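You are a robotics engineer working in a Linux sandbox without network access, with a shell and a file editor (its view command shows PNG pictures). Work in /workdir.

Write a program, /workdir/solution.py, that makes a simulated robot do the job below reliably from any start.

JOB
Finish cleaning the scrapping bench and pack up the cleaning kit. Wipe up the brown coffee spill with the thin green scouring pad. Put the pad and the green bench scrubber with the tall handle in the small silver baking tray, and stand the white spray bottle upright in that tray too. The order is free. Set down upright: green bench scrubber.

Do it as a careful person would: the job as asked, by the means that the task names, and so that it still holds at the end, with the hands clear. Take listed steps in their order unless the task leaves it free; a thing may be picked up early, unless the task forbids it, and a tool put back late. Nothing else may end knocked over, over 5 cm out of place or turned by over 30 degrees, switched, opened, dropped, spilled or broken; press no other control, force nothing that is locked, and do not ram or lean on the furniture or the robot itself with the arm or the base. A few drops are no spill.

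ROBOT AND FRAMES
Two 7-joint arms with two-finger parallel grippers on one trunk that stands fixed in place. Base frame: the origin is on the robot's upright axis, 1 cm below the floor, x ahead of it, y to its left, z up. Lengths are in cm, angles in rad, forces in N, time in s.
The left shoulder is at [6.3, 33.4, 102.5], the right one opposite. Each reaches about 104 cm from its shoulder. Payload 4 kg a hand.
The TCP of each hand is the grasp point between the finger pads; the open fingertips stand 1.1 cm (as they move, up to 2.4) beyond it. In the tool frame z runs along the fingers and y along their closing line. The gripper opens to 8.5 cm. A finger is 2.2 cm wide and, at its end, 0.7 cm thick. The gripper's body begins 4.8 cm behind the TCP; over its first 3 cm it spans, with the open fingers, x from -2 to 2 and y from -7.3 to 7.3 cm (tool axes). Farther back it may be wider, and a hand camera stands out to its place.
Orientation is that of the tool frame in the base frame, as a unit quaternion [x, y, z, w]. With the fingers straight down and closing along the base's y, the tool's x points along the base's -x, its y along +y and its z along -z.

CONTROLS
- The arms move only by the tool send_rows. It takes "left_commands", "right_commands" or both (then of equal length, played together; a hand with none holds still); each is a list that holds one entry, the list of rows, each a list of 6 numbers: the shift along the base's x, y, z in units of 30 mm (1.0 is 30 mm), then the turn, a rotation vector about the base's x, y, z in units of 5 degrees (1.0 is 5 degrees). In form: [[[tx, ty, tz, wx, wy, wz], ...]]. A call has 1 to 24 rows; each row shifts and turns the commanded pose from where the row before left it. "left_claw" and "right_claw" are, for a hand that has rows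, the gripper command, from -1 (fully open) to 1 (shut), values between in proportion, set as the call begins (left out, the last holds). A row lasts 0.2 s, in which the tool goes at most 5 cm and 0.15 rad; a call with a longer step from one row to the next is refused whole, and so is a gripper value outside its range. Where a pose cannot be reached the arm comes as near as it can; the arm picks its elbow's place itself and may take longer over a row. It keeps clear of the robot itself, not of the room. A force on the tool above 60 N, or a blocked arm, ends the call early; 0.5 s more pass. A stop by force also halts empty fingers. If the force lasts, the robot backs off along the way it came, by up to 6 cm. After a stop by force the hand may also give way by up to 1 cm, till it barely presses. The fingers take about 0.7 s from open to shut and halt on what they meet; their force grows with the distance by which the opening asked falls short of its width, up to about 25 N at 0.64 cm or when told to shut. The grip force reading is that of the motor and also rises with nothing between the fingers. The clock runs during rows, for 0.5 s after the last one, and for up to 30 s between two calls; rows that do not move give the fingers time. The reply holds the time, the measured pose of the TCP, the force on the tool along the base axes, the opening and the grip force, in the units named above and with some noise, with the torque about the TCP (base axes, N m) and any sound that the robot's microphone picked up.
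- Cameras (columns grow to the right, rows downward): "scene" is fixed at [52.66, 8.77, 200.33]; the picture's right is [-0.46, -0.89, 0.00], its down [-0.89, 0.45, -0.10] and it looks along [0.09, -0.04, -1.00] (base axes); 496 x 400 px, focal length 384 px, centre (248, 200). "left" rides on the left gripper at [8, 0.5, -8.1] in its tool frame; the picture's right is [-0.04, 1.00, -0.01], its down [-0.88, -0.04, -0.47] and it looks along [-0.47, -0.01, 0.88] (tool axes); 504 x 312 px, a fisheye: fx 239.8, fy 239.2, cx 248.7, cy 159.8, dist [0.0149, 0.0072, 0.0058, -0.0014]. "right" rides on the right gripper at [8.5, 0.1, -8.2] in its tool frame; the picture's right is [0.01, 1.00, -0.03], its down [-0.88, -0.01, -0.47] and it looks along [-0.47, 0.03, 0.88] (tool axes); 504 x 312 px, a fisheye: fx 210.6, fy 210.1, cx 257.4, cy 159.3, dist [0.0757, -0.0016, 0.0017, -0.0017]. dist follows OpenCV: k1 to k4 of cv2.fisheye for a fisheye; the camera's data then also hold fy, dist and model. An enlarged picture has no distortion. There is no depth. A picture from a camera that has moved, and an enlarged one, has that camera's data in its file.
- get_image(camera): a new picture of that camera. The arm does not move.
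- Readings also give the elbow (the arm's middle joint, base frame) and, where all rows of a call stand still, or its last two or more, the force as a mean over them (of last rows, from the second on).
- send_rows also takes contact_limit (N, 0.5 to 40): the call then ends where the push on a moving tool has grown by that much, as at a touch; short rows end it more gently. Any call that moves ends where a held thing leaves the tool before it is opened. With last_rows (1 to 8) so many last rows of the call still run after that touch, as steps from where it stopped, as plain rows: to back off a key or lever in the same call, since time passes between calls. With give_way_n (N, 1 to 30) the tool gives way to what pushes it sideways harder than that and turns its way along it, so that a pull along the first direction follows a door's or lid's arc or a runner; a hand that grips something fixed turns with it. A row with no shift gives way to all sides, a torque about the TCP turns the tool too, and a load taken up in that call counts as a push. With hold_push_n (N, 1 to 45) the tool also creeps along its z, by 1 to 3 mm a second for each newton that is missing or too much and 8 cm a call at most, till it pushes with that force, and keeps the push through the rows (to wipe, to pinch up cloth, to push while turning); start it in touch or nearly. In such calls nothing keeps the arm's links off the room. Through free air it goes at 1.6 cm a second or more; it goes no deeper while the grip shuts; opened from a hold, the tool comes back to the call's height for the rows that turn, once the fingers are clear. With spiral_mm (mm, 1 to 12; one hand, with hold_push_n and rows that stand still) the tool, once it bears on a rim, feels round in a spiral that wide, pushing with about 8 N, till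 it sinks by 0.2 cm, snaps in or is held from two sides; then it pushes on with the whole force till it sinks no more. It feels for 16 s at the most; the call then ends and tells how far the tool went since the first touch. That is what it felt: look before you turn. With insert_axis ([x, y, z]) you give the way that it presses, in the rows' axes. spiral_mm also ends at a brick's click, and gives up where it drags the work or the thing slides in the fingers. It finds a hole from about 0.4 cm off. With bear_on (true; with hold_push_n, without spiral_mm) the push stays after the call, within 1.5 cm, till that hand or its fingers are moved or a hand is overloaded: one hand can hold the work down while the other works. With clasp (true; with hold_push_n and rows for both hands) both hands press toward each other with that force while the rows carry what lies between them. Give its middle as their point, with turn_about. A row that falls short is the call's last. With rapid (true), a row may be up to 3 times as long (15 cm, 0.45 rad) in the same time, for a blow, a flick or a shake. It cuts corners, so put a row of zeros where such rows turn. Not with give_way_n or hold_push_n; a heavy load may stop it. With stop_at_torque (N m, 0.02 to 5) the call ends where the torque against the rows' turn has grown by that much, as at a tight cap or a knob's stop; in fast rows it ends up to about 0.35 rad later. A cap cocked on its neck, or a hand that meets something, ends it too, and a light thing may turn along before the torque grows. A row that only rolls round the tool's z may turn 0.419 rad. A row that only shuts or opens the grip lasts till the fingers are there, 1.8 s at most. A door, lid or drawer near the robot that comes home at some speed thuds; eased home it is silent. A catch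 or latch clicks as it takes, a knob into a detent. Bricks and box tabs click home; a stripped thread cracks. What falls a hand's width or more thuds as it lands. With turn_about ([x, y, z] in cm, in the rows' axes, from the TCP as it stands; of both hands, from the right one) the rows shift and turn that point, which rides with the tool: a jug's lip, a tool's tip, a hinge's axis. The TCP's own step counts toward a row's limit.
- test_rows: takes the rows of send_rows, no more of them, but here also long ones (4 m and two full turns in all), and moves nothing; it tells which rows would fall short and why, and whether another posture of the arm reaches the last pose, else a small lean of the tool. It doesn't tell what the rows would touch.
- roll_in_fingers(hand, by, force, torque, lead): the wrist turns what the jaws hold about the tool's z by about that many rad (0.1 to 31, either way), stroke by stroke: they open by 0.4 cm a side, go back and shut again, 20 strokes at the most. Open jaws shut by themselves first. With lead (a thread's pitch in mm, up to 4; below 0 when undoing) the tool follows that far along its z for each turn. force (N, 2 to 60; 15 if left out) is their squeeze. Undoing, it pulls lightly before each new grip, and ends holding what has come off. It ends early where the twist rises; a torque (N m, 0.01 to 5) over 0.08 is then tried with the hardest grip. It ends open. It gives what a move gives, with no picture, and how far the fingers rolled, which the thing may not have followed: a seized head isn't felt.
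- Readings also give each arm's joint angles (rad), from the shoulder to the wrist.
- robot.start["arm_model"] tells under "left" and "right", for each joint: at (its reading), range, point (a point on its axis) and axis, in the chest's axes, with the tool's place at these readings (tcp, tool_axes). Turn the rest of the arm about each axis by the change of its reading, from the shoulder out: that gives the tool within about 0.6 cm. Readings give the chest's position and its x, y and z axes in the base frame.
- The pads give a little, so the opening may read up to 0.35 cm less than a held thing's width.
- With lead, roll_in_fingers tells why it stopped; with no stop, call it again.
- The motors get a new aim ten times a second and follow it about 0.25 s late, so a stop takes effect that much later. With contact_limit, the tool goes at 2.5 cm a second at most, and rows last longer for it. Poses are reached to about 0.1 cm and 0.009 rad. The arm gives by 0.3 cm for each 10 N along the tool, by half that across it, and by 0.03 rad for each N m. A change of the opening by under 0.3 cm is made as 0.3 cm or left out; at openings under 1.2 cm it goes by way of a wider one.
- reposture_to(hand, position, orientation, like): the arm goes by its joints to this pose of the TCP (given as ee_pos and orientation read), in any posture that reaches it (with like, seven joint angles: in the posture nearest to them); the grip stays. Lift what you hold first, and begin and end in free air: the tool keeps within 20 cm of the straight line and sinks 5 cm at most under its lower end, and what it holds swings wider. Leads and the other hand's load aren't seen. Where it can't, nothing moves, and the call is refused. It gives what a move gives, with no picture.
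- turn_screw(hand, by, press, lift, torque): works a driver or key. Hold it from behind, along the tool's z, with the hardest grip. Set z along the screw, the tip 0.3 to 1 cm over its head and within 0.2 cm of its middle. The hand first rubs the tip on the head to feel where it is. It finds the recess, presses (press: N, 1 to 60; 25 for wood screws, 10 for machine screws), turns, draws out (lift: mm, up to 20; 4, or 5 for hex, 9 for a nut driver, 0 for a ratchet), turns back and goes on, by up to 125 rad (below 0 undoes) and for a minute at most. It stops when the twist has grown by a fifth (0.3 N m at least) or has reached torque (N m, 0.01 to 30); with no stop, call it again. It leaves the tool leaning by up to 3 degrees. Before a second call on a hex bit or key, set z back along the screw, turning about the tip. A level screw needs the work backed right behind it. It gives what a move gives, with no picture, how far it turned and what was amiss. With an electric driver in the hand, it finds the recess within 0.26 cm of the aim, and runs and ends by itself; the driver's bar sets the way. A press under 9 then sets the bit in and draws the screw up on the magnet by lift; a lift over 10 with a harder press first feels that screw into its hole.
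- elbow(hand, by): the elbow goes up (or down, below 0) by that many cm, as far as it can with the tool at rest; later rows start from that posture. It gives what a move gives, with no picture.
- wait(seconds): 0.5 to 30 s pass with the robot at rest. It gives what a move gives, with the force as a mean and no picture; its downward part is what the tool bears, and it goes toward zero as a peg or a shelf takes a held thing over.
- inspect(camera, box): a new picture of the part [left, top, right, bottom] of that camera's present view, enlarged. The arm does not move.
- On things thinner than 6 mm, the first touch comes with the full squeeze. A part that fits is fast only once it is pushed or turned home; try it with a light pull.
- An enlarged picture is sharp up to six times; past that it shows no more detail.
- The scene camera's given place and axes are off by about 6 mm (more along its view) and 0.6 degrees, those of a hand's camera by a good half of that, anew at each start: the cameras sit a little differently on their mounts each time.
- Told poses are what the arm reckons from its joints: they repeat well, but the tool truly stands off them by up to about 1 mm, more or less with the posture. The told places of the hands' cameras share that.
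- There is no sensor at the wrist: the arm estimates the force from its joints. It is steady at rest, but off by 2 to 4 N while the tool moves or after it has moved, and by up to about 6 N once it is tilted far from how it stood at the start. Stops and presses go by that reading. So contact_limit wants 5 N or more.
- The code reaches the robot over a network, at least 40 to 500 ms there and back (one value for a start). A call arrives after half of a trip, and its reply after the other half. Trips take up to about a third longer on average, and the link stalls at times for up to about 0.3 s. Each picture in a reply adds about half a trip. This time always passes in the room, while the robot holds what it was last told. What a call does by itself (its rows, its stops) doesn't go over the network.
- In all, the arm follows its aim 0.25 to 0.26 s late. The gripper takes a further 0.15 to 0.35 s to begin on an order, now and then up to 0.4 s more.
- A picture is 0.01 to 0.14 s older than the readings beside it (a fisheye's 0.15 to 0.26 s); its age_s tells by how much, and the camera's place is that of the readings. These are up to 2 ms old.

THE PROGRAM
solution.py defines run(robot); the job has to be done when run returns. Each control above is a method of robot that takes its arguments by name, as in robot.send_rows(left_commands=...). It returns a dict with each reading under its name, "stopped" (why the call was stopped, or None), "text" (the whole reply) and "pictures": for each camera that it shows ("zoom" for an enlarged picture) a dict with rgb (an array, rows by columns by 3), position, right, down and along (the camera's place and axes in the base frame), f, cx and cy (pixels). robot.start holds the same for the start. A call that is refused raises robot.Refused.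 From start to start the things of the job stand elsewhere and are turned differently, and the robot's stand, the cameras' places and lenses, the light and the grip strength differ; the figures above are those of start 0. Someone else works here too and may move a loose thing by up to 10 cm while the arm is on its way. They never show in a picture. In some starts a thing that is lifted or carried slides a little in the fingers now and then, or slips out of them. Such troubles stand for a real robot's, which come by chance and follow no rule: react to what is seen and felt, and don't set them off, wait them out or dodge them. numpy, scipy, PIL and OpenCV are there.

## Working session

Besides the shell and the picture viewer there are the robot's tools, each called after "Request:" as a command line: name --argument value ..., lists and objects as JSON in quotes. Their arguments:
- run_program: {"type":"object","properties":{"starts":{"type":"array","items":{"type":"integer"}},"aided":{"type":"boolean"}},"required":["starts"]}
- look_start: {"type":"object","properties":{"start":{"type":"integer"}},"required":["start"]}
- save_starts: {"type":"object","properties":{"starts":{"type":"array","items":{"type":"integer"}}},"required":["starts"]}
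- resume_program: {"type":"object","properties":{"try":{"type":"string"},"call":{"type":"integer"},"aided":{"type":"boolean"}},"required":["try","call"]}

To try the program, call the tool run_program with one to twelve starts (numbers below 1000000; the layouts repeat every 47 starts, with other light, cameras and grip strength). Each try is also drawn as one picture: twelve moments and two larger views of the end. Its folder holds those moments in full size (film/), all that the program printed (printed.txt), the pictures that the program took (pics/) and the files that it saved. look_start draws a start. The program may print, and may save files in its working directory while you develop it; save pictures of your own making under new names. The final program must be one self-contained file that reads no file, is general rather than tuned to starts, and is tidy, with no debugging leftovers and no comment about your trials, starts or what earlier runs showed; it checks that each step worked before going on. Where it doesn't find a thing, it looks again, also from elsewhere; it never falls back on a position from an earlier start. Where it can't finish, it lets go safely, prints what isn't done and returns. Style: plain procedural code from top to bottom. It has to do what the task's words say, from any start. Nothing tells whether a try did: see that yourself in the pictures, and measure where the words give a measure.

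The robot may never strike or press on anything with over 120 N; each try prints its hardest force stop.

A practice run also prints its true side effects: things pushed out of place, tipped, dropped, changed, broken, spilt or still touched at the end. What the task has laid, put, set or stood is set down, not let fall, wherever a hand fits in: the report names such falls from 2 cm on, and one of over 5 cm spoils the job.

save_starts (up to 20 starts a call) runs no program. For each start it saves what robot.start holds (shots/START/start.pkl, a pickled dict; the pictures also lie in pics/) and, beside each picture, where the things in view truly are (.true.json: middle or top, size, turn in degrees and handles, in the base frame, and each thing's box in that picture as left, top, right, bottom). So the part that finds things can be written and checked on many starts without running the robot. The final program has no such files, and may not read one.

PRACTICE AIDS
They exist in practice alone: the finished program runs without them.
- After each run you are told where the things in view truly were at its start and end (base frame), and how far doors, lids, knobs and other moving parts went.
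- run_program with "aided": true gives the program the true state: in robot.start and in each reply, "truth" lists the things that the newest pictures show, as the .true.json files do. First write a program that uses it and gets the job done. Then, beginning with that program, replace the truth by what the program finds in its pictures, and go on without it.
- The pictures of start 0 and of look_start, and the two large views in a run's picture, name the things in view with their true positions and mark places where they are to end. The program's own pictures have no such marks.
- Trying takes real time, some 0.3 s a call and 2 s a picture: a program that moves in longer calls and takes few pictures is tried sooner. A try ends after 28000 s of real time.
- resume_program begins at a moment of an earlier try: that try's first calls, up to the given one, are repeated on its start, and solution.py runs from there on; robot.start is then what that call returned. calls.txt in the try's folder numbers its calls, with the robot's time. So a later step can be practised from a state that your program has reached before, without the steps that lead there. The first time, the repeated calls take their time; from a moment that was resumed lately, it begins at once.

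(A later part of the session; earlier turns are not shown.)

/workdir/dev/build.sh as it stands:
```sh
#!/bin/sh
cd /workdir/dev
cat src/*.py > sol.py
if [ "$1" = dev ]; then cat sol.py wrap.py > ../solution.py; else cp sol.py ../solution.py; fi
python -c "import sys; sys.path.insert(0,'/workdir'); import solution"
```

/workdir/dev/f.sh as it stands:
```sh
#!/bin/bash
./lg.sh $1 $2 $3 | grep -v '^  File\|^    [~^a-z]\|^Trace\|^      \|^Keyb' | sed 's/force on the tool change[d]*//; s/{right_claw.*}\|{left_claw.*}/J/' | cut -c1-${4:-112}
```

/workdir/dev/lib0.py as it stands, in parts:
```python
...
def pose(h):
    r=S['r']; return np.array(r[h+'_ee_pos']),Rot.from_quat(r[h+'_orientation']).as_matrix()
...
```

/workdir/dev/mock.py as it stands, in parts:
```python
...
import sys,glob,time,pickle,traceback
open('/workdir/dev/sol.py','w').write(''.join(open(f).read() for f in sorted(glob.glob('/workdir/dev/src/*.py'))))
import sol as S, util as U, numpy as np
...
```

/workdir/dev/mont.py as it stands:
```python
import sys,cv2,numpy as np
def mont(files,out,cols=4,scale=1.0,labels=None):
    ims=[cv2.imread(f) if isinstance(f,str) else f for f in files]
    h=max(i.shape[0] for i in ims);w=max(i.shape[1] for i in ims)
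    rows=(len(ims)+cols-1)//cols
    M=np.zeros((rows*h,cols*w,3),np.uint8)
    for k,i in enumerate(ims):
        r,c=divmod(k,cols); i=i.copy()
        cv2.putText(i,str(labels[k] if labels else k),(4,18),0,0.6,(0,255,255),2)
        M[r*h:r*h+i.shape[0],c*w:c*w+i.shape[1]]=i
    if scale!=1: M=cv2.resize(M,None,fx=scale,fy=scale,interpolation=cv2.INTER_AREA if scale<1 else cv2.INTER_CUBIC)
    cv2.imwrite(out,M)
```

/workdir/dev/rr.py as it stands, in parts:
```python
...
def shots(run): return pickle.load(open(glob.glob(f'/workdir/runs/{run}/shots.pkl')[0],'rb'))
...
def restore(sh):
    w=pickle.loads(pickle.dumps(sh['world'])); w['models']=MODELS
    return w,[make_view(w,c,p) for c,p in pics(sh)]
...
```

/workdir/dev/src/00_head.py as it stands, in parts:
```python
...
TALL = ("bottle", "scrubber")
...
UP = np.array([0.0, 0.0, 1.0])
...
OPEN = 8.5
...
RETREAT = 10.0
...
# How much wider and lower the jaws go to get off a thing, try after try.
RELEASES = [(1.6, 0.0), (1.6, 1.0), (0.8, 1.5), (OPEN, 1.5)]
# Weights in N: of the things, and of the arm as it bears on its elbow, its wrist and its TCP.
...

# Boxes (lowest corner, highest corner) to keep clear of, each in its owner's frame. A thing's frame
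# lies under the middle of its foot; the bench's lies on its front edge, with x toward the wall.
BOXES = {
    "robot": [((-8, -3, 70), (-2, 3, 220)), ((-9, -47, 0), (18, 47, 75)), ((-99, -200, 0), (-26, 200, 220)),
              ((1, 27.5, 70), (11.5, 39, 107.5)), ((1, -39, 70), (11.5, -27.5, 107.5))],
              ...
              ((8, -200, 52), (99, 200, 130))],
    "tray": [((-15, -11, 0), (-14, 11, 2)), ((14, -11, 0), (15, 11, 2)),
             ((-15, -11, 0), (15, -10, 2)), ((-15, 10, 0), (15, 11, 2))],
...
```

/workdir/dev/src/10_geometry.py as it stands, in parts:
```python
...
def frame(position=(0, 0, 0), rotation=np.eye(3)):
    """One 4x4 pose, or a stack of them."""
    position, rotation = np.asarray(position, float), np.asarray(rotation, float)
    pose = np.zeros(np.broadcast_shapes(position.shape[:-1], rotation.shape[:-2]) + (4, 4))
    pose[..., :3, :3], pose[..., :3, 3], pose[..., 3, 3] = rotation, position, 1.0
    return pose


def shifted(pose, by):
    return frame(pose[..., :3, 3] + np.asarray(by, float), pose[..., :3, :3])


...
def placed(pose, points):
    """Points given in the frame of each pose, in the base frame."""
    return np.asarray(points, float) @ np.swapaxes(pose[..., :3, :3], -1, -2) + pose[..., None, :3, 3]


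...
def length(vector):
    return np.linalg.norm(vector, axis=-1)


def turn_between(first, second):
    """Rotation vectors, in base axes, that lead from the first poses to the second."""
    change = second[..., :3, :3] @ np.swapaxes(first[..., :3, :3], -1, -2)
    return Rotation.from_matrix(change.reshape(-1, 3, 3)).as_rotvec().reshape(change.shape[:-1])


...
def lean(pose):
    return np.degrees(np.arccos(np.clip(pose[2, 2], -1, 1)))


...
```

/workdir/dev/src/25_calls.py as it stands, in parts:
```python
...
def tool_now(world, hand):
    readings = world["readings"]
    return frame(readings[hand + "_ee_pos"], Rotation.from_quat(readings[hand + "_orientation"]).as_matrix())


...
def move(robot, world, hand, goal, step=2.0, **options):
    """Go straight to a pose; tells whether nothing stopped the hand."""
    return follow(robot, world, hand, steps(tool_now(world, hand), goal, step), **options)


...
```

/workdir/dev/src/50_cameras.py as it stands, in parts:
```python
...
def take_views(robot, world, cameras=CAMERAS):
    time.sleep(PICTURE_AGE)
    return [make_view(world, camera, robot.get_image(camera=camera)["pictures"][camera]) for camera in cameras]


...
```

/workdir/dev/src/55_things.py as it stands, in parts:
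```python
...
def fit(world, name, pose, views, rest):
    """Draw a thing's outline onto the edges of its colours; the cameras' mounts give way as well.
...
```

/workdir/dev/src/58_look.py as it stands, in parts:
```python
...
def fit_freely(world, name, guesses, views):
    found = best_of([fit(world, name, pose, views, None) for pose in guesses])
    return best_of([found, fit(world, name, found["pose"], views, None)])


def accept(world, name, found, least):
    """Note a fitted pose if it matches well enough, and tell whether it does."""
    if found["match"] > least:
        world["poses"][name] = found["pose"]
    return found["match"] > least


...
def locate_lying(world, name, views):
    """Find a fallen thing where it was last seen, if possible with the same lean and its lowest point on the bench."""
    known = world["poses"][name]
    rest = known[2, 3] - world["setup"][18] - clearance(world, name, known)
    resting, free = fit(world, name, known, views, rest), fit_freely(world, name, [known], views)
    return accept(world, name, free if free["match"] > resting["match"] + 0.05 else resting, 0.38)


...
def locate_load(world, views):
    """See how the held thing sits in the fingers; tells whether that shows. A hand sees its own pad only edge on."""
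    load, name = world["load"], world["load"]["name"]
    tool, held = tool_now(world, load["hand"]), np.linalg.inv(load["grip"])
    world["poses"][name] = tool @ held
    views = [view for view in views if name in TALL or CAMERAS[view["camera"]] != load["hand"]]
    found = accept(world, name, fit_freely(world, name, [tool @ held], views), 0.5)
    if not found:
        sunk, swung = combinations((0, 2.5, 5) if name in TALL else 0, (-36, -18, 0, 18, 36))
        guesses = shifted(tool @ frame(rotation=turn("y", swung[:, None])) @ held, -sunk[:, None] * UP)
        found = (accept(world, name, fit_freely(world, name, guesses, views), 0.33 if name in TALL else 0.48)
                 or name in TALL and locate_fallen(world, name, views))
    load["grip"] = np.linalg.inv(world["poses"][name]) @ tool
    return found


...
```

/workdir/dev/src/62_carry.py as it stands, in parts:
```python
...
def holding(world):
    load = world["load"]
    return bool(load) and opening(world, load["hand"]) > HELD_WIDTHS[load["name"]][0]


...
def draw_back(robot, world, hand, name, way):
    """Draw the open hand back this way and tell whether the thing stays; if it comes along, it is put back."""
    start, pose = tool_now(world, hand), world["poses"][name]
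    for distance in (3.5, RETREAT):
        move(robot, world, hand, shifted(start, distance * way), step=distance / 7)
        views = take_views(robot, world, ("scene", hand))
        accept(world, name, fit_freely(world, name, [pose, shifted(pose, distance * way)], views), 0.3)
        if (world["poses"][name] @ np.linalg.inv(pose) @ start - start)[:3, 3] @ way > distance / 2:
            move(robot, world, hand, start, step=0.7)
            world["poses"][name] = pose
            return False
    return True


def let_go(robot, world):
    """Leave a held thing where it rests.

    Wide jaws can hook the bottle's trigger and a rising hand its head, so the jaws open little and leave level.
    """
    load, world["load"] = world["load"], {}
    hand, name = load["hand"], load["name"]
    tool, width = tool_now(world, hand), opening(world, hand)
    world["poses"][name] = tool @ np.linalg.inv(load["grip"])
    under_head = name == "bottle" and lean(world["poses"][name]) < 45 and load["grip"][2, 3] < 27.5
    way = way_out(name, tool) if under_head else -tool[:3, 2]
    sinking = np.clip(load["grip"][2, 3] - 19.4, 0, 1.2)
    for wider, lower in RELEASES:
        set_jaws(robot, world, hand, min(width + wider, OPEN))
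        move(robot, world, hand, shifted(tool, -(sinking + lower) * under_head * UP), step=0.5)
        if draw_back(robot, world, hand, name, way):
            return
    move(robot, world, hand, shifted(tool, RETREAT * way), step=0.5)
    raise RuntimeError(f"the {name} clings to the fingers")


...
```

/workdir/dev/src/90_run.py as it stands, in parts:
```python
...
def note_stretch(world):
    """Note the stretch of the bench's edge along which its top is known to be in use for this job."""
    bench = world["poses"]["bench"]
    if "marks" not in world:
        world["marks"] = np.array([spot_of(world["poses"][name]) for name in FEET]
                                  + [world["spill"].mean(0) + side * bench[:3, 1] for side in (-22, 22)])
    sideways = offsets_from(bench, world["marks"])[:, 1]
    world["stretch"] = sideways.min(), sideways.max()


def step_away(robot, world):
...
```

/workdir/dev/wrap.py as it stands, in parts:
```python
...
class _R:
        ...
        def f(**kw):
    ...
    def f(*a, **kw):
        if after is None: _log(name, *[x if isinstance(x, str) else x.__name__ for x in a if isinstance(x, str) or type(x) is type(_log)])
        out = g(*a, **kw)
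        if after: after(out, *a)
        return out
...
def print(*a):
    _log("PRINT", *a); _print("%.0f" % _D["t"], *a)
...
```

```bash
cd /workdir/dev; sed -n 352,425p ../runs/048_start4731/log.txt | sed 's/force on the tool change[d]*//; s/{right_claw.*}\|{left_claw.*}/J/' | grep -v "pad OK\|scrubber OK\|tray OK" | cut -c1-150; python t26.py | head -1
```

```text
 266  511.7   repo l  [88.2 45.6 126.1] F[-1 1 1] w6.00   
 267  514.8   repo l  [72.7 15.9 113.2] F[-1 -2 1] w6.00   
 270  514.8 views #46 3
 270  514.8     bottle OK m0.71 [76.4 3.5 144.4] err [0.1 0.0 -0.0] yaw 0.4 lean 0.0/0
 271  522.2   send l 9 [74.9 8.4 111.7] F[-2 -1 1] w6.00 {'contact_limit': 12}  
 273  522.2 views #47 2
 273  522.2     bottle OK m0.68 [76.4 3.5 144.3] err [0.1 0.0 -0.1] yaw 0.3 lean 0.0/0
 274  526.2   send l 5 [76.4 3.7 110.8] F[-1 0 1] w6.00 {'contact_limit': 12}  
 276  526.2 views #48 2
 276  526.2     bottle OK m0.65 [76.4 3.5 144.3] err [0.1 0.0 -0.1] yaw 0.3 lean 0.0/0
 277  529.0   send l 1 [76.3 3.8 110.8] F[-2 0 1] w3.05 {'left_claw': 1.0}  
 278  531.0   send l 7 [76.4 3.8 115.1] F[-3 -1 -8] w3.05   in[-5.4 -0.1 1.5] z17.8 tilt0
 278  531.0 set_down
 281  531.0 views #49 3
 281  531.0     bottle OK m0.68 [76.6 3.4 144.0] err [0.1 -0.1 -0.1] yaw -0.0 lean 0.5/0
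 282  537.1   send l 9 [74.1 9.0 115.4] F[-1 -0 -8] w3.05   in[-5.5 -0.1 1.5] z18.0 tilt1
 285  537.1 views #50 3
 285  537.1     bottle OK m0.61 [74.2 8.9 174.6] err [-0.1 0.0 -0.1] yaw -0.4 lean 0.3/1
 286  542.9   send l 11 [71.3 15.2 115.4] F[0 2 -6] w3.05   in[-5.6 -0.1 1.5] z18.0 tilt1
 289  542.9 views #51 3
 289  542.9     bottle OK m0.58 [72.3 16.2 -146.0] err [0.3 0.5 -0.2] yaw -0.0 lean 3.0/1
 290  548.5   send l 12 [68.3 22.1 115.6] F[-0 2 -6] w3.05   in[-5.6 -0.2 1.6] z18.1 tilt3
 293  548.5 views #52 3
 293  548.5     bottle OK m0.61 [69.2 23.1 -104.3] err [0.2 0.7 -0.3] yaw 0.7 lean 2.6/3
 294  552.2   send l 1 [68.1 22.0 115.6] F[-1 2 -5] w3.05   in[-5.6 -0.2 1.6] z18.1 tilt5
 295  553.7   send l 4 [68.0 21.9 112.8] F[1 2 -6] w3.05   in[-5.5 -0.3 1.6] z15.4 tilt5
 296  556.0   send l 10 [68.1 22.0 111.7] F[-1 -0 -3] w3.05 {'contact_limit': 5} stopped in row 8 (left hand): the   in[-5.5 -0.2 1.6] z14.2 tilt5
 296  556.0 let_go
 297  556.0 MOVED bottle [-0.1 -0.8 -0.2] 2
 297  557.3   send l 1 [68.1 22.0 111.6] F[-1 0 -1] w4.63 {'left_claw': -0.09}  
 298  558.1   send l 1 [68.0 22.0 111.6] F[-1 0 0] w4.63   
 299  558.1 MOVED bottle [-0.4 -0.3 -0.1] 2
 299  561.0   send l 7 [65.1 20.1 111.5] F[0 0 2] w4.63   
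 301  561.0 views #53 2
 302  561.0 MOVED bottle [1.7 1.1 0.2] 4
 302  563.8   send l 6 [68.0 22.0 111.6] F[0 -1 2] w4.63   
 302  563.8     bottle NOT FOUND m0.60 [68.5 22.3 -105.3] err [-1.0 0.7 -0.2] yaw -23.3 lean 0.3/4
 303  563.8 MOVED bottle [-0.4 -0.1 0.0] 4
 303  565.1   send l 3 [68.2 22.0 110.8] F[1 -2 7] w4.68   
 304  565.1 MOVED bottle [-2.1 -1.2 -0.1] 9
 304  567.1   send l 7 [65.2 20.0 110.5] F[-0 2 2] w4.63   
 306  567.1 views #54 2
 307  567.1 MOVED bottle [2.2 1.1 0.1] 5
 307  570.0   send l 6 [68.3 21.9 110.8] F[-0 0 1] w4.68   
 307  570.0     bottle NOT FOUND m0.53 [68.5 22.3 -105.3] err [-0.8 0.9 -0.2] yaw -19.3 lean 0.3/5
 308  570.0 MOVED bottle [-0.2 0.3 0.1] 6
 308  571.2   send l 1 [68.2 22.0 110.9] F[0 -1 3] w3.89 {'left_claw': 0.09}  
 309  571.2 MOVED bottle [-0.5 -0.1 0.0] 7
 309  572.3   send l 2 [68.1 21.9 110.3] F[0 -0 9] w3.96   
 310  572.3 MOVED bottle [-2.4 -1.4 -0.2] 15
 310  574.4   send l 7 [65.3 20.2 110.1] F[-1 2 6] w3.96   
 312  574.4 views #55 2
 313  574.4 MOVED bottle [-4.4 -3.4 -0.5] 26
 313  577.4   send l 5 [60.0 16.0 110.2] F[0 2 2] w3.91  stopped in row 5 (left hand): the held thing left the tool;  
 315  577.4 views #56 2
 315  577.4     bottle OK m0.29 [68.5 22.3 -105.3] err [6.8 5.5 0.4] yaw -33.3 lean 0.3/26
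 316  577.4 MOVED pad [-2.3 -10.3 0.0] 0
 316  577.4 MOVED tray [-4.1 -11.6 0.0] 0
 316  577.4 MOVED scrubber [-0.3 -1.3 0.0] 0
grip [ 0.4  -0.08 19.51] 141.64439591529853 12.077611169534416
```

View /tmp/v.png

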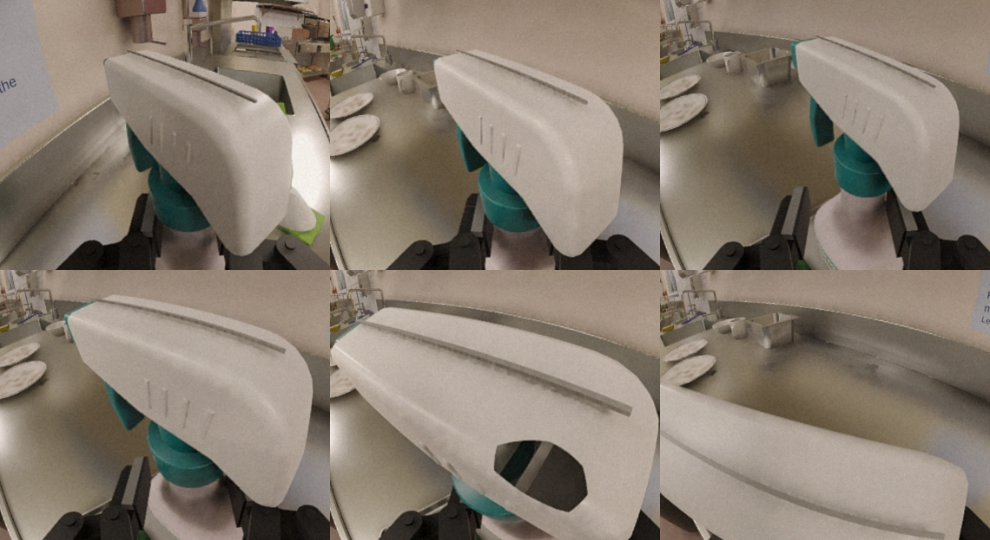

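```bash
cd /workdir/dev; cat > t32.py <<'EOF'
from rr import *
import re,sys
from multiprocessing import Pool
def job(run):
    SH=shots(run); rows=[]; first=None
    for k,sh in enumerate(SH):
        ld=sh['world']['load']
        if ld.get('name') not in TALL: first=None; continue
        name=ld['name']
        if first is None: first=ld['grip']
        t=sh['truth'].get(name)
        if not t or len(sh['pics'])<3: continue
        w,views=restore(sh)
        if not holding(w): continue
        tool=tool_now(w,ld['hand']); p0=tool@np.linalg.inv(first); w['poses'][name]=p0
        h={'scrubber':10.2,'bottle':13.5}[name]
        err=lambda p:(placed(p,[(-0.3 if name=='bottle' else 0,0,h)])[0]-t['centre'])
        free=fit_freely(w,name,[tool@np.linalg.inv(ld['grip'])],views)
        stiff=fit(w,name,p0,views,p0[2,3]-w['setup'][18])
        rows.append((run,k,name,length(err(p0)[:2]),err(p0)[2],length(err(free['pose'])[:2]),length(err(stiff['pose'])[:2]),free['match'],stiff['match'],free['evidence']-stiff['evidence'],np.degrees(length(turn_between(p0,free['pose'])[:2])),lean(p0),lean(free['pose']),t['tilt']))
    return rows
runs=[f.split('/')[3] for f in sorted(glob.glob('/workdir/runs/0[2-4]*/shots.pkl')) if f.split('/')[3][:3] in ('026','027','028','036','042','048')]
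with Pool(6) as P: R=sum(P.map(job,runs),[])
pickle.dump(R,open('/tmp/R.pkl','wb'))
for name in TALL:
    A=np.array([r[3:] for r in R if r[2]==name]); print(name,len(A))
    for i,l in ((0,'first'),(2,'free'),(3,'stiff')): print(l,np.percentile(A[:,i],[50,90,97,99,100]))
    print('lean err first',np.percentile(abs(A[:,8]-A[:,10]),[50,90,97,100]),'free',np.percentile(abs(A[:,9]-A[:,10]),[50,90,97,100]))
    for r in R:
        if r[2]==name and r[10]>2: print(r[0],r[1],np.array(r[3:]))
EOF
nproc; OMP_NUM_THREADS=1 timeout 550 python t32.py
```

```text
2
bottle 398
first [ 0.24  0.89  4.12  5.59 22.4 ]
free [ 0.18  0.51  1.15  3.32 22.33]
stiff [ 0.26  1.08  3.97  5.68 25.37]
lean err first [ 0.58  4.34 11.95 78.93] free [ 0.54  2.05  5.19 85.73]
026_start49 5 [ 0.31 -0.13  0.66  0.33  0.49  0.5  -5.32  3.41  0.32  3.13  1.  ]
026_start49 7 [ 0.73 -0.14  0.7   0.37  0.51  0.53 -7.26  2.71  0.    2.71  1.  ]
026_start49 9 [ 1.12 -0.29  0.9   0.35  0.5   0.51 -2.41  3.81  0.    3.81  1.  ]
026_start49 11 [  1.52  -0.17   0.43   0.29   0.48   0.52 -13.78   2.61   0.     2.61   1.  ]
026_start49 12 [ 1.53 -0.2   0.32  0.19  0.52  0.53 -7.32  2.15  0.    2.15  0.  ]
026_start58 5 [  2.06   2.53   1.61   2.84   0.4    0.19 104.46  15.95   0.56  15.42  17.  ]
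026_start58 6 [  2.82   2.48   1.91   3.02   0.48   0.12 178.63  16.99   2.09  14.99  14.  ]
026_start58 7 [  0.34   0.84   0.72   0.14   0.48   0.52 -17.97   5.41   0.58   5.72   2.  ]
026_start58 8 [   0.87    0.94    0.94    0.55    0.42    0.67 -127.33    7.68    0.93    6.95    0.  ]
026_start58 9 [  3.86   2.31   0.53   3.81   0.53   0.22 142.81  19.36   0.37  19.31  20.  ]
026_start58 10 [  4.14   2.43   0.55   3.92   0.71   0.21 231.73  19.74   0.09  19.81  19.  ]
026_start58 11 [  0.65  -2.26   3.93   0.51   0.19   0.26 -27.41  17.12   0.41  16.58   4.  ]
026_start58 12 [   0.45    0.45    1.34    0.37    0.42    0.67 -121.96    8.76    0.35    8.45    0.  ]
026_start58 13 [  2.2    0.62   1.66   0.51   0.36   0.44 -32.76  12.99   0.45  13.43   5.  ]
027_start3 21 [  0.18   0.1    0.04   0.22   0.42   0.47 -17.03   2.02   0.08   1.95   1.  ]
027_start3 23 [  0.13   0.14   0.29   0.45   0.47   0.53 -23.36   4.52   1.39   3.63   1.  ]
027_start3 24 [0.3  0.22 0.3  0.63 0.58 0.56 5.92 2.28 2.16 1.16 1.  ]
027_start49 25 [0.31 0.13 0.4  0.34 0.54 0.53 4.34 3.24 0.29 2.97 1.  ]
027_start49 26 [ 0.2   0.01  0.28  0.32  0.5   0.5  -0.99  2.97  3.13  0.63  2.  ]
027_start49 74 [ 0.33  0.47  0.21  0.39  0.73  0.55 73.3   2.19  0.07  2.26  2.  ]
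027_start49 75 [  0.32   0.51   0.15   0.33   0.76   0.53 100.55   2.34   2.15   0.31   0.  ]
027_start49 76 [ 0.41  0.56  0.2   0.35  0.74  0.53 86.56  2.63  2.51  0.15  0.  ]
027_start49 77 [ 0.27  0.57  0.14  0.25  0.69  0.52 77.07  2.91  2.7   0.21  0.  ]
027_start53 67 [  0.51   0.2    0.22   1.23   0.69   0.37 132.31   8.96   0.3    9.1    9.  ]
027_start53 68 [  0.1    0.33   0.17   0.51   0.7    0.47 107.62   5.01   8.9    3.89   4.  ]
027_start58 34 [ 0.21  0.14  0.06  0.33  0.76  0.59 66.5   2.45  0.9   1.69  1.  ]
027_start58 35 [ 0.28  0.54  0.12  0.46  0.73  0.6  58.09  2.47  2.23  1.23  1.  ]
027_start58 36 [ 0.21  0.43  0.06  0.43  0.69  0.58 44.32  2.71  2.48  0.46  1.  ]
027_start58 37 [ 0.19  0.57  0.11  0.76  0.66  0.55 23.61  2.93  2.9   0.31  1.  ]
027_start58 45 [  1.79   3.46   0.2    2.16   0.66   0.17 209.48  13.37   0.71  12.67  13.  ]
027_start58 46 [  1.01   3.77   0.15   1.92   0.66   0.14 244.05  13.29  12.6    0.88   1.  ]
027_start58 47 [  0.94   3.75   0.11   0.55   0.68   0.12 274.68  13.21  13.89   0.7    0.  ]
027_start58 66 [ 0.4   0.11  0.13  0.27  0.62  0.62 -1.88  2.48  1.61  0.99  1.  ]
027_start67 17 [ 0.34 -0.36  0.79  0.66  0.5   0.46 12.72  2.31  0.18  2.48  2.  ]
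027_start67 18 [ 0.23 -0.44  0.69  0.63  0.48  0.46  6.6   2.28  0.45  2.65  1.  ]
027_start67 19 [ 0.36  0.29  0.63  0.45  0.5   0.46 12.51  3.89  2.45  1.63  1.  ]
027_start67 20 [0.35 0.19 0.82 0.76 0.52 0.51 3.49 6.6  3.83 2.78 3.  ]
027_start67 40 [  0.82   2.25   0.13   0.14   0.7    0.23 167.57   3.62   0.98   2.67   2.  ]
027_start96 27 [  0.18   0.03   0.52   0.12   0.52   0.56 -12.13   3.28   0.     3.28   0.  ]
027_start96 28 [  0.13   0.06   1.     0.2    0.5    0.53 -13.75   6.34   3.31   3.03   3.  ]
027_start96 29 [  0.14   0.46   0.8    0.37   0.52   0.58 -23.06   6.13   6.49   0.85   6.  ]
027_start96 53 [  0.21   1.36   0.24   0.35   0.73   0.44 121.03   2.95   0.39   2.84   2.  ]
027_start96 54 [  0.19   1.34   0.1    0.13   0.75   0.5  100.71   2.67   2.73   0.44   1.  ]
027_start96 55 [ 0.18  1.3   0.2   0.14  0.68  0.49 78.06  2.32  2.93  0.63  0.  ]
027_start96 71 [  0.63   1.39   0.25   0.41   0.69   0.43 101.7    4.93   0.26   5.18   5.  ]
027_start96 72 [  0.54   1.41   0.21   0.4    0.7    0.37 133.74   4.42   5.25   0.83   1.  ]
027_start96 73 [  0.5    1.41   0.11   0.48   0.68   0.41 118.16   4.95   4.29   1.08   1.  ]
027_start96 74 [  0.53   1.45   0.19   0.38   0.72   0.37 153.63   4.8    5.     0.43   0.  ]
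028_start142 31 [  0.53   0.45   0.21   1.17   0.71   0.47 104.21   6.25   0.23   6.46   6.  ]
028_start142 32 [ 0.5   0.45  0.24  1.1   0.7   0.48 93.67  5.9   0.23  6.11  6.  ]
028_start142 33 [  0.33   0.5    0.18   1.     0.73   0.47 113.43   5.87   5.74   0.36   1.  ]
028_start142 34 [  0.39   0.58   0.15   1.09   0.71   0.47 105.58   6.03   5.93   0.35   1.  ]
028_start142 35 [ 0.45  0.57  0.23  1.24  0.72  0.5  89.08  5.83  6.1   0.35  0.  ]
028_start151 32 [ 0.06  0.3   0.12  0.26  0.66  0.59 29.98  2.07  0.9   1.19  1.  ]
028_start159 19 [  0.43   3.51   0.78   1.7    0.41   0.18 100.57   2.63   0.36   2.44   2.  ]
028_start159 20 [  0.3    3.53   0.05   1.04   0.59   0.15 195.66   2.63   2.2    0.46   0.  ]
028_start159 21 [  0.3    3.49   0.14   0.4    0.56   0.19 158.95   2.7    2.54   0.49   1.  ]
028_start160 21 [ 0.36 -0.01  0.67  0.35  0.56  0.53  5.62  4.73  0.11  4.62  0.  ]
028_start160 22 [ 0.37 -0.01  0.6   0.33  0.47  0.47  0.31  4.45  4.57  0.7   4.  ]
028_start160 25 [ 0.3  -0.04  0.37  0.18  0.64  0.61  9.04  2.76  1.32  2.27  0.  ]
028_start161 15 [ 0.54 -0.01  0.23  0.28  0.53  0.55 -7.25  2.34  0.35  2.66  1.  ]
028_start161 16 [  0.44  -0.08   0.23   0.23   0.49   0.55 -20.26   2.66   0.42   3.02   1.  ]
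028_start161 17 [ 0.52 -0.01  0.32  0.43  0.56  0.49 19.97  4.04  3.85  1.81  4.  ]
028_start161 18 [0.53 0.12 0.27 0.64 0.54 0.51 6.18 4.77 3.93 1.42 3.  ]
028_start161 19 [ 0.61  0.07  0.04  0.44  0.67  0.61 11.22  3.81  4.94  1.86  3.  ]
028_start162 22 [ 0.03  0.1   0.57  0.09  0.6   0.6  -5.29  4.14  0.    4.14  0.  ]
028_start164 19 [ 0.24  0.63  0.22  0.58  0.54  0.47 25.47  2.16  0.    2.16  0.  ]
028_start165 29 [ 0.13 -0.    0.18  0.3   0.49  0.49 -0.69  3.55  0.11  3.65  1.  ]
028_start165 30 [ 0.06 -0.03  0.41  0.28  0.48  0.5  -2.71  3.34  0.18  3.5   1.  ]
028_start167 36 [ 0.05  0.47  0.12  0.1   0.49  0.42 26.    2.34  1.4   1.04  2.  ]
028_start167 37 [ 0.22  0.58  0.03  1.08  0.64  0.4  95.34  7.21  2.61  4.68  5.  ]
036_start113 22 [0.23 0.04 0.51 0.27 0.59 0.56 7.89 3.85 0.18 3.79 0.  ]
036_start113 23 [0.2  0.07 0.35 0.23 0.56 0.55 4.96 2.56 3.61 1.25 3.  ]
036_start68 4 [ 0.13  0.1   0.87  0.2   0.62  0.64 -4.07  4.81  0.18  4.64  0.  ]
036_start68 5 [ 0.15 -0.01  0.45  0.19  0.62  0.64 -3.76  2.84  4.62  1.78  5.  ]
036_start68 6 [ 0.17  0.    0.37  0.2   0.58  0.59 -4.67  2.55  2.57  0.32  2.  ]
036_start68 31 [ 0.15  0.07  0.3   0.18  0.61  0.62 -2.39  2.39  0.44  2.77  0.  ]
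036_start68 32 [  0.11   0.14   0.28   0.03   0.62   0.64 -11.46   2.2    2.49   0.4    2.  ]
036_start78 37 [  0.16   0.58   0.11   0.58   0.71   0.39 134.67   5.62   1.45   4.18   5.  ]
036_start78 38 [  0.18   0.55   0.09   0.78   0.68   0.45 103.37   5.62   5.2    0.5    1.  ]
042_start4713 21 [ 2.31  4.74  3.3   2.65  0.16  0.12  9.88 11.1  18.55 10.    9.  ]
042_start4713 22 [  2.31   4.74   1.21   2.63   0.54   0.11 170.24  20.42  18.55   1.98   9.  ]
042_start4713 23 [  1.3    4.79   0.21   1.55   0.69   0.17 213.26  23.23  21.7    1.7    1.  ]
042_start4715 37 [ 0.35  0.08  0.17  0.3   0.57  0.58 -1.06  3.36  0.24  3.18  0.  ]
042_start4715 38 [0.39 0.11 0.05 0.39 0.53 0.51 7.23 3.64 3.01 0.66 3.  ]
042_start4716 29 [ 1.54  4.11  0.84  1.6   0.19  0.1  32.11  8.89 19.65 10.86 17.  ]
042_start4716 30 [  1.63   3.92   0.4    2.26   0.55   0.15 154.64  11.99  13.02   1.05   2.  ]
042_start4716 31 [22.4  19.31 22.33 25.37  0.08  0.06 12.12  9.38 12.07  5.27 91.  ]
042_start4716 32 [ 22.4   19.31   0.25  23.44   0.54   0.05 225.44  84.26  12.07  90.42  91.  ]
042_start4716 44 [ 0.73  0.03  0.13  1.62  0.68  0.52 54.66  8.44  0.37  8.07  7.  ]
042_start4716 45 [ 0.66  0.1   0.18  1.52  0.69  0.54 48.05  8.26  8.29  0.18  1.  ]
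042_start4716 46 [ 0.71  0.06  0.19  1.52  0.7   0.55 42.35  8.09  8.28  0.33  1.  ]
042_start4716 47 [ 0.67  0.03  0.13  1.55  0.69  0.57 38.23  8.05  8.14  0.55  1.  ]
042_start4716 55 [ 0.53  3.38  0.1   0.41  0.66  0.34 88.55  4.69  4.14  0.56  1.  ]
042_start4716 56 [ 0.56  3.4   0.19  0.82  0.62  0.29 99.9   3.77  4.71  0.95  1.  ]
042_start4716 57 [ 0.68  3.39  0.13  0.59  0.56  0.31 89.96  5.63  3.77  2.21  2.  ]
042_start4716 58 [  0.69   3.38   0.01   0.43   0.59   0.23 135.79   5.69   5.88   0.23   1.  ]
042_start4716 59 [  0.46   3.47   0.26   0.83   0.55   0.14 167.7    6.6    5.61   1.03   1.  ]
042_start4718 16 [ 6.17  5.13  5.21  6.75  0.19  0.14 20.96 14.2  17.66 12.52 24.  ]
042_start4718 17 [  6.36   7.72   0.25   7.21   0.63   0.11 165.63  33.61  19.3   13.97  14.  ]
042_start4718 18 [  4.52   8.51   0.07   5.44   0.61   0.12 166.06  19.72  19.54   0.22   1.  ]
042_start4718 25 [ 0.31  0.04  0.21  0.28  0.62  0.58 14.32  2.17  0.16  2.1   0.  ]
042_start4719 16 [ 5.57  2.89  5.05  5.28  0.13  0.12  3.85  5.   19.81 16.21 19.  ]
042_start4719 17 [  5.29   3.03   0.69   5.27   0.57   0.13 177.49  11.56  19.98  12.6   16.  ]
042_start4719 18 [  5.33   3.03   1.15   5.65   0.55   0.1  179.84  13.53  20.04  10.42  16.  ]
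042_start4719 19 [  5.28   3.04   1.03   5.41   0.54   0.13 164.86  13.2   19.88  11.45  16.  ]
042_start4720 17 [ 0.46 -0.09  0.43  0.4   0.58  0.55  5.5   2.08  0.09  2.08  2.  ]
042_start4720 23 [ 0.52  0.48  0.51  0.5   0.6   0.45 43.45  2.7   0.76  2.76  2.  ]
042_start4720 24 [ 0.44  0.48  0.47  0.2   0.65  0.51 38.9   2.83  0.76  2.93  2.  ]
042_start4720 25 [ 0.38  0.48  0.53  0.16  0.59  0.51 27.43  2.28  0.76  2.23  2.  ]
042_start4720 46 [ 0.21  0.13  0.31  0.11  0.64  0.56 40.8   2.25  1.46  1.02  1.  ]
042_start4721 8 [ 4.12  4.47  2.75  4.46  0.39  0.13 79.16 10.49 19.66 13.49  1.  ]
042_start4721 17 [ 0.1   0.32  0.16  0.44  0.44  0.35 28.59  2.98  2.13  0.89  2.  ]
042_start4721 37 [ 0.37 -0.04  0.25  0.34  0.44  0.38 20.58  2.29  0.24  2.3   0.  ]
042_start4722 24 [ 0.25  0.49  0.42  0.4   0.62  0.62 -0.18  2.51  1.41  1.76  1.  ]
042_start4723 27 [ 0.6  -0.06  0.11  1.38  0.59  0.47 51.87  7.74  0.45  7.81  8.  ]
042_start4723 28 [ 0.63  0.05  0.2   1.36  0.59  0.45 55.17  7.19  3.71  3.58  4.  ]
042_start4723 29 [ 0.6  -0.01  0.23  1.43  0.63  0.48 63.52  7.21  7.41  0.64  1.  ]
048_start4725 18 [ 4.83  1.45  3.17  4.95  0.28  0.19 33.75  6.82  0.63  6.63 26.  ]
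048_start4725 19 [  4.83   1.45   0.32   4.89   0.63   0.19 202.39  23.93   0.63  23.73  26.  ]
048_start4727 50 [ 0.54 -0.08  0.16  0.53  0.67  0.59 36.82  2.69  0.31  2.56  3.  ]
048_start4727 51 [ 0.48 -0.1   0.17  0.51  0.65  0.56 41.88  2.61  2.41  0.24  0.  ]
048_start4729 38 [ 0.29  0.35  0.29  0.46  0.72  0.61 43.35  2.43  0.4   2.81  2.  ]
048_start4729 46 [  0.7    3.1    0.13   1.55   0.67   0.25 187.63   3.42   0.33   3.28   3.  ]
048_start4730 53 [0.01 0.09 0.26 0.24 0.61 0.58 8.07 2.58 0.49 2.64 0.  ]
048_start4731 41 [ 0.73 -0.11  0.07  1.26  0.72  0.57 67.38  6.91  0.54  7.27  6.  ]
048_start4731 42 [ 0.77  0.01  0.16  1.27  0.71  0.55 63.41  6.49  6.69  0.6   1.  ]
048_start4731 51 [ 0.08  0.06  0.6   0.15  0.58  0.6  -7.15  3.86  0.85  3.01  1.  ]
048_start4731 52 [ 0.16  0.08  0.68  0.34  0.61  0.62 -5.95  5.43  3.4   2.6   3.  ]
048_start4732 18 [ 0.18  0.01  0.23  0.38  0.55  0.45 49.09  2.94  0.44  3.37  4.  ]
scrubber 328
first [0.14 0.81 2.8  3.13 3.77]
free [0.13 0.25 0.32 0.41 3.77]
stiff [0.14 0.43 2.48 2.89 4.72]
lean err first [ 0.33  2.57 10.78 20.11] free [ 0.4   0.81  1.26 11.03]
027_start10 19 [  3.65   1.59   0.1    2.8    0.58   0.17 149.4   16.03   0.66  16.2   16.  ]
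027_start10 20 [  3.12   2.33   0.16   3.21   0.64   0.17 186.62  16.79  16.25   0.6    1.  ]
027_start10 21 [  3.21   2.28   0.09   2.92   0.67   0.14 188.21  16.33  16.06   0.03   0.  ]
027_start10 61 [ 0.12  0.38  0.06  0.17  0.68  0.48 80.72  3.72  0.35  3.99  4.  ]
027_start10 62 [ 0.08  0.51  0.15  0.3   0.68  0.44 78.22  5.42  3.72  1.83  2.  ]
027_start3 68 [  2.8    1.14   0.29   2.41   0.56   0.22 108.42  11.75   0.22  11.82  11.  ]
027_start3 69 [  2.8    1.14   0.27   2.63   0.57   0.21 111.52  11.66   0.22  11.73  11.  ]
027_start3 70 [  2.8    1.14   0.28   2.78   0.57   0.22 110.96  11.69   0.22  11.76  11.  ]
027_start3 71 [  2.53   1.55   0.23   2.53   0.6    0.23 105.6   11.62  11.29   0.51   0.  ]
027_start3 78 [ 0.02  0.38  0.32  0.19  0.67  0.59 16.02  2.71  0.13  2.71  2.  ]
027_start3 79 [ 0.13  0.33  0.14  0.03  0.66  0.57 32.6   2.46  2.81  0.64  2.  ]
027_start49 18 [ 0.1   0.47  0.08  0.12  0.65  0.57 21.49  2.89  0.45  3.25  4.  ]
027_start53 21 [ 0.18  0.37  0.1   0.25  0.62  0.53 30.77  2.93  0.27  3.16  4.  ]
027_start53 22 [ 0.21  0.34  0.11  0.23  0.6   0.55 17.12  3.38  2.76  0.62  1.  ]
027_start53 54 [ 0.05  0.41  0.06  0.29  0.69  0.48 67.54  3.86  0.04  3.85  4.  ]
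027_start67 68 [ 3.77  1.84  3.77  4.72  0.16  0.08 30.7   5.9   0.72  5.97 17.  ]
027_start67 69 [  3.13   3.32   0.21   2.47   0.63   0.05 235.67  19.45  16.56   3.59   3.  ]
027_start67 70 [  3.13   3.32   0.22   2.53   0.63   0.05 236.96  19.46  16.56   3.61   3.  ]
027_start67 71 [  3.13   3.32   0.22   2.57   0.62   0.05 236.12  19.46  16.56   3.6    3.  ]
027_start67 72 [  2.89   3.31   0.28   2.95   0.59   0.04 243.28  20.49  20.11   0.35   0.  ]
027_start71 43 [ 0.15  0.38  0.13  0.25  0.53  0.46 20.13  2.81  0.77  2.71  2.  ]
027_start71 44 [ 0.19  0.34  0.12  0.31  0.61  0.56 18.6   2.52  2.69  0.19  1.  ]
027_start71 45 [ 0.19  0.29  0.04  0.25  0.6   0.54 24.48  3.46  2.25  1.23  0.  ]
027_start71 72 [ 0.12  0.45  0.19  0.29  0.61  0.44 47.44  5.38  0.62  4.82  3.  ]
027_start71 73 [ 0.15  0.53  0.13  0.3   0.66  0.56 35.1   5.    5.34  0.35  2.  ]
027_start71 74 [ 0.08  0.49  0.03  0.31  0.6   0.54 25.71  3.99  5.22  1.23  2.  ]
027_start96 81 [ 0.3   0.54  0.25  0.43  0.63  0.46 65.29  4.01  0.44  3.59  3.  ]
027_start96 82 [  0.39   0.95   0.12   1.     0.65   0.34 121.78   7.93   3.86   4.07   4.  ]
027_start96 83 [  0.26   1.     0.13   0.94   0.65   0.32 131.54   7.83   7.76   0.23   0.  ]
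027_start96 84 [  0.2    1.04   0.15   0.9    0.64   0.34 118.35   7.66   7.96   0.94   1.  ]
027_start96 85 [ 0.27  1.3   0.2   1.37  0.66  0.38 85.   10.05  7.58  2.49  2.  ]
028_start144 42 [ 0.73  0.64  0.5   0.58  0.56  0.51 16.7   2.33  0.36  2.44  4.  ]
028_start144 43 [ 0.69  0.6   0.61  0.72  0.53  0.48 14.26  2.53  2.14  0.67  3.  ]
028_start144 44 [ 0.66  0.54  0.25  0.69  0.53  0.49 11.99  2.65  3.13  3.07  5.  ]
028_start152 36 [ 0.81  1.53  0.12  0.36  0.61  0.45 55.26  2.32  0.83  1.95  2.  ]
028_start152 37 [ 0.8   1.52  0.14  0.33  0.66  0.5  46.03  2.2   2.29  0.17  0.  ]
036_start78 26 [ 0.14  0.52  0.14  0.06  0.61  0.44 62.33  4.31  0.33  4.53  4.  ]
036_start78 27 [ 0.09  0.46  0.14  0.15  0.69  0.52 68.52  3.91  4.48  0.59  0.  ]
042_start4714 34 [  1.21   4.33   0.14   2.03   0.6    0.21 154.4    2.06   1.88   0.5    0.  ]
042_start4714 35 [  1.27   4.41   0.22   1.95   0.62   0.25 122.09   2.31   1.78   0.53   1.  ]
042_start4714 37 [  1.24   4.37   0.07   1.5    0.63   0.26 111.88   2.33   1.98   0.7    0.  ]
048_start4725 42 [ 0.25  0.55  0.12  0.22  0.5   0.46 10.03  3.32  0.    3.32  4.  ]
048_start4725 43 [ 0.21  0.63  0.2   0.51  0.52  0.42 26.6   3.46  3.71  0.26  0.  ]
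048_start4725 44 [0.24 0.57 0.08 0.47 0.47 0.44 9.52 3.2  3.3  0.27 1.  ]
048_start4725 45 [ 0.25  0.58  0.09  0.5   0.56  0.53 11.81  3.54  3.22  0.39  0.  ]
048_start4730 24 [ 1.23  0.72  0.11  0.63  0.55  0.42 53.2   4.26  1.53  5.1   5.  ]
048_start4730 25 [ 1.2   0.59  0.14  0.46  0.6   0.45 54.4   3.45  3.47  0.09  1.  ]
048_start4731 31 [  0.17  -1.07   0.11   0.3    0.61   0.34 101.05   3.81   0.83   3.64   4.  ]
048_start4731 32 [  0.05  -1.27   0.14   0.44   0.68   0.32 109.95   3.82   3.75   0.38   0.  ]
048_start4731 33 [  0.08  -1.19   0.16   0.44   0.68   0.3  107.72   4.04   3.89   0.19   1.  ]
048_start4731 34 [  0.13  -1.14   0.1    0.65   0.71   0.37 102.63   3.99   4.11   0.32   1.  ]
```

```bash
cd /workdir/dev; cp -r src src_bak_048; cat ed.py | head -20; python - <<'EOF'
import re
def sub(f,a,b):
    p='/workdir/dev/src/'+f; s=open(p).read(); assert s.count(a)==1,(f,a,s.count(a)); open(p,'w').write(s.replace(a,b))
sub('58_look.py','''def accept(world, name, found, least):''','''def fit_again(world, name, pose, views, rest):
    """Fit a thing near a known pose: with the same lean and that high over the bench, unless that is clearly worse."""
    steady, free = fit(world, name, pose, views, rest), fit_freely(world, name, [pose], views)
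    return free if name == "pad" or free["match"] > steady["match"] + 0.05 else steady


def accept(world, name, found, least):''')
sub('58_look.py','''    """Find a fallen thing where it was last seen, if possible with the same lean and its lowest point on the bench."""
''','''    """Find a fallen thing where it was last seen, with its lowest point on the bench."""
''')
sub('58_look.py','''    resting, free = fit(world, name, known, views, rest), fit_freely(world, name, [known], views)
    return accept(world, name, free if free["match"] > resting["match"] + 0.05 else resting, 0.38)
''','''    return accept(world, name, fit_again(world, name, known, views, rest), 0.38)
''')
sub('58_look.py','''    world["poses"][name] = tool @ held
''','''    world["poses"][name] = known = tool @ held
''')
sub('58_look.py','''fit_freely(world, name, [tool @ held], views), 0.5)''','''fit_again(world, name, known, views, known[2, 3] - world["setup"][18]), 0.5)''')
sub('62_carry.py','''    for distance in (3.5, RETREAT):
        move(robot, world, hand, shifted(start, distance * way), step=distance / 7)
        views = take_views(robot, world, ("scene", hand))
        accept(world, name, fit_freely(world, name, [pose, shifted(pose, distance * way)], views), 0.3)
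        if (world["poses"][name] @ np.linalg.inv(pose) @ start - start)[:3, 3] @ way > distance / 2:
''','''    for distance, allowed in ((4.5, 2.6), (RETREAT, 5.0)):
        move(robot, world, hand, shifted(start, distance * way), step=distance / 8)
        tipped = frame(pose[:3, 3], Rotation.from_rotvec(np.cross(UP, way) * distance / 20).as_matrix() @ pose[:3, :3])
        found = fit_freely(world, name, [pose, tipped, shifted(pose, distance * way)], take_views(robot, world))
        followed = (found["pose"] @ np.linalg.inv(pose) @ start - start)[:3, 3] @ way
        if followed > allowed or not accept(world, name, found, 0.3):
''')
sub('62_carry.py','''under_head * UP), step=0.5)
''','''under_head * UP), step=0.3, contact_limit=5)
''')
sub('00_head.py','''RELEASES = [(1.6, 0.0), (1.6, 1.0), (0.8, 1.5), (OPEN, 1.5)]''','''RELEASES = [(1.6, 0.0), (2.4, 1.0), (OPEN, 1.5)]''')
sub('00_head.py','''# Boxes (lowest corner, highest corner) to keep clear of, each in its owner's frame. A thing's frame
# lies under the middle of its foot; the bench's lies on its front edge, with x toward the wall.
''','''# Boxes (lowest corner, highest corner) to keep clear of, each in its owner's frame. A thing's frame
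# lies under the middle of its foot. The bench's lies on its front edge, with x toward the wall, and so do
# those of the tap and the dishes, at the two ends of the stretch where the work is.
''')
sub('00_head.py','''    "tray": [((-15''','''    "tap": [((22, -200, 0), (99, -31, 130))],
    "dishes": [((3, 25, 0), (99, 200, 10))],
    "tray": [((-15''')
sub('90_run.py','''    world["stretch"] = sideways.min(), sideways.max()
''','''    world["stretch"] = sideways.min(), sideways.max()
    world["poses"]["tap"], world["poses"]["dishes"] = (bench @ frame((0, end, 0)) for end in world["stretch"])
''')
EOF
grep -n 'world\["poses"\]\.\|in world\["poses"\]\|set(world\["poses"\])\|\*\*world\["poses"\]' src/*.py | cut -c1-170; cat mk.sh; wc -l mock.py; tail -5 m_a.txt
```

```text
def sub(p,a,b):
    p='/workdir/dev/src/'+p; s=open(p).read(); assert a in s,(p,a); open(p,'w').write(s.replace(a,b))
def cut(p,a,b,new):
    p='/workdir/dev/src/'+p; s=open(p).read(); i=s.index(a); j=s.index(b,i+1) if b else len(s); open(p,'w').write(s[:i]+new+s[j:])
src/30_room.py:50:    for name in sorted(set(world["poses"]) - set(spared)):
src/40_travel.py:80:    if "tray" in world["poses"]:
src/50_cameras.py:72:    things = {name: pose for name, pose in world["poses"].items() if name != "tray"}
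src/55_things.py:55:    shown[shown] = ~hidden(world, eye, points[shown], {**world["poses"], name: pose})
src/55_things.py:140:    if "bench" in world["poses"]:
src/57_lines.py:38:    things = np.array([world["poses"][name][:3, 3] * (1, 1, 0) for name in PARTS if name in world["poses"]])
src/57_lines.py:51:    spot = spot_of(world["poses"]["bench"]) if "bench" in world["poses"] else find_edge(world, views)
src/57_lines.py:69:    spots, known = best_spots(world, np.array(scores), yaws, 3), world["poses"].get("tray")
src/58_look.py:41:    known = world["poses"].get(name)
src/58_look.py:101:        missing = [name for name in missing if not (name in world["poses"] and locate_fallen(world, name, views))]
src/60_places.py:28:    tray = world["poses"].get("tray")
src/62_carry.py:121:    return {**world, "poses": {**world["poses"], name: pose}}
#!/bin/bash
# mk.sh "list of starts" "jitters"
cd /workdir/dev
OMP_NUM_THREADS=1 timeout 560 python mock.py "list($1)[::2]" "${2:-[0]}" > m_a.txt 2>&1 &
sleep 1
OMP_NUM_THREADS=1 timeout 560 python mock.py "list($1)[1::2]" "${2:-[0]}" > m_b.txt 2>&1
wait; cat m_a.txt m_b.txt | cut -c1-230
100 mock.py
28/4 t258 cpu10 pics92 drag80 gap1.2  | pad:l bot:r142 scr:l Done
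30/4 t290 cpu10 pics95 drag84 gap1.2  | pad:l bot:r82 scr:l Done
32/4 t308 cpu13 pics121 drag77 gap1.2  | pad:l bot:r7 bot:l112 scr:l Done
34/4 t249 cpu9 pics96 drag73 gap1.2  | pad:l bot:r89 scr:l Done
36/4 t379 cpu16 pics131 drag108 gap1.2  | scr:r pad:l bot:l119 scr:r Done
```

```bash
cd /workdir/dev; ./build.sh; awk 'length>120' sol.py; ./mk.sh "range(37)" "[0]" | cut -c1-120
```

```text
0/0 t259 cpu11 pics99 drag82 gap1.2  | pad:l bot:r22 scr:r Done
2/0 t334 cpu14 pics124 drag68 gap1.2  | pad:l scr:l bot:r142 bot:l150 Done
4/0 t241 cpu10 pics97 drag73 gap0.5  | pad:l scr:l bot:r119 Done
6/0 t308 cpu10 pics111 drag86 gap1.2 slide1.9 | pad:l scr:l bot:r97 Done
8/0 t278 cpu8 pics100 drag64 gap1.2  | pad:r bot:r172 scr:l Done
10/0 t270 cpu12 pics103 drag62 gap0.5  | pad:l scr:r bot:r82 Done
12/0 t336 cpu16 pics124 drag96 gap0.3  | pad:l scr:r bot:r90 bot:l150 Done
14/0 t260 cpu10 pics93 drag78 gap1.2 slide1.3 | pad:r bot:l82 scr:r Done
16/0 t279 cpu8 pics96 drag78 gap1.2  | pad:r scr:r bot:r112 Done
18/0 t294 cpu9 pics104 drag74 gap1.2  | pad:l bot:l157 scr:r Done
20/0 t261 cpu8 pics94 drag65 gap1.2  | pad:l bot:l142 scr:l Done
22/0 t290 cpu10 pics95 drag81 gap1.2  | pad:r bot:l119 scr:r Done
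24/0 t274 cpu11 pics109 drag75 gap1.2  | pad:l scr:l bot:r127 Done
26/0 t337 cpu14 pics130 drag91 gap1.2  | pad:l scr:l bot:r172 bot:l97 Done
28/0 t302 cpu10 pics101 drag88 gap1.2  | pad:l bot:r7 scr:l Done
30/0 t258 cpu7 pics97 drag64 gap1.2  | pad:l bot:r82 scr:l Done
32/0 t288 cpu10 pics104 drag86 gap0.5  | pad:l scr:l bot:r7 Done
34/0 t262 cpu10 pics105 drag67 gap1.2  | pad:l scr:l bot:r82 Done
36/0 t331 cpu12 pics118 drag99 gap1.2  | scr:r pad:l bot:l7 scr:r Done
1/0 t290 cpu10 pics105 drag74 gap1.2  | pad:l scr:l bot:l90 Done
3/0 t295 cpu10 pics101 drag72 gap1.2 LIMIT0.0 | pad:r bot:r22 scr:r Done
5/0 t280 cpu9 pics102 drag79 gap1.2  | pad:l scr:l bot:r89 Done
7/0 t263 cpu8 pics94 drag63 gap1.2  | pad:l bot:l134 scr:l Done
9/0 t250 cpu7 pics106 drag65 gap1.2  | pad:l bot:l97 scr:r Done
11/0 t305 cpu13 pics127 drag75 gap1.2  | pad:r scr:l bot:r7 bot:r104 Done
13/0 t277 cpu10 pics104 drag74 gap1.2  | pad:l bot:l22 scr:r Done
15/0 t314 cpu12 pics106 drag89 gap1.2  | pad:r scr:r bot:r105 Done
17/0 t264 cpu10 pics99 drag68 gap0.5  | pad:l scr:l bot:r82 Done
19/0 t275 cpu9 pics99 drag81 gap1.2 slide0.9 | pad:l bot:r142 scr:r Done
21/0 t272 cpu13 pics94 drag96 gap1.2 slide1.9 | pad:l scr:r bot:r112 Done
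23/0 t280 cpu9 pics99 drag79 gap1.2  | pad:r bot:r127 scr:r Done
25/0 t322 cpu11 pics108 drag102 gap1.2  | pad:l bot:r82 scr:l Done
27/0 t274 cpu10 pics96 drag82 gap1.2 slide1.6 | pad:l scr:l bot:l97 Done
29/0 t242 cpu9 pics93 drag69 gap1.2  | pad:l scr:l bot:l112 Done
31/0 t288 cpu12 pics107 drag90 gap0.5 bot0.6 slide1.5 | pad:r scr:l bot:r97 Done
33/0 t278 cpu10 pics104 drag86 gap1.2  | pad:l bot:r149 scr:r Done
35/0 t282 cpu10 pics94 drag71 gap1.2  | pad:r bot:l112 scr:l Done
```

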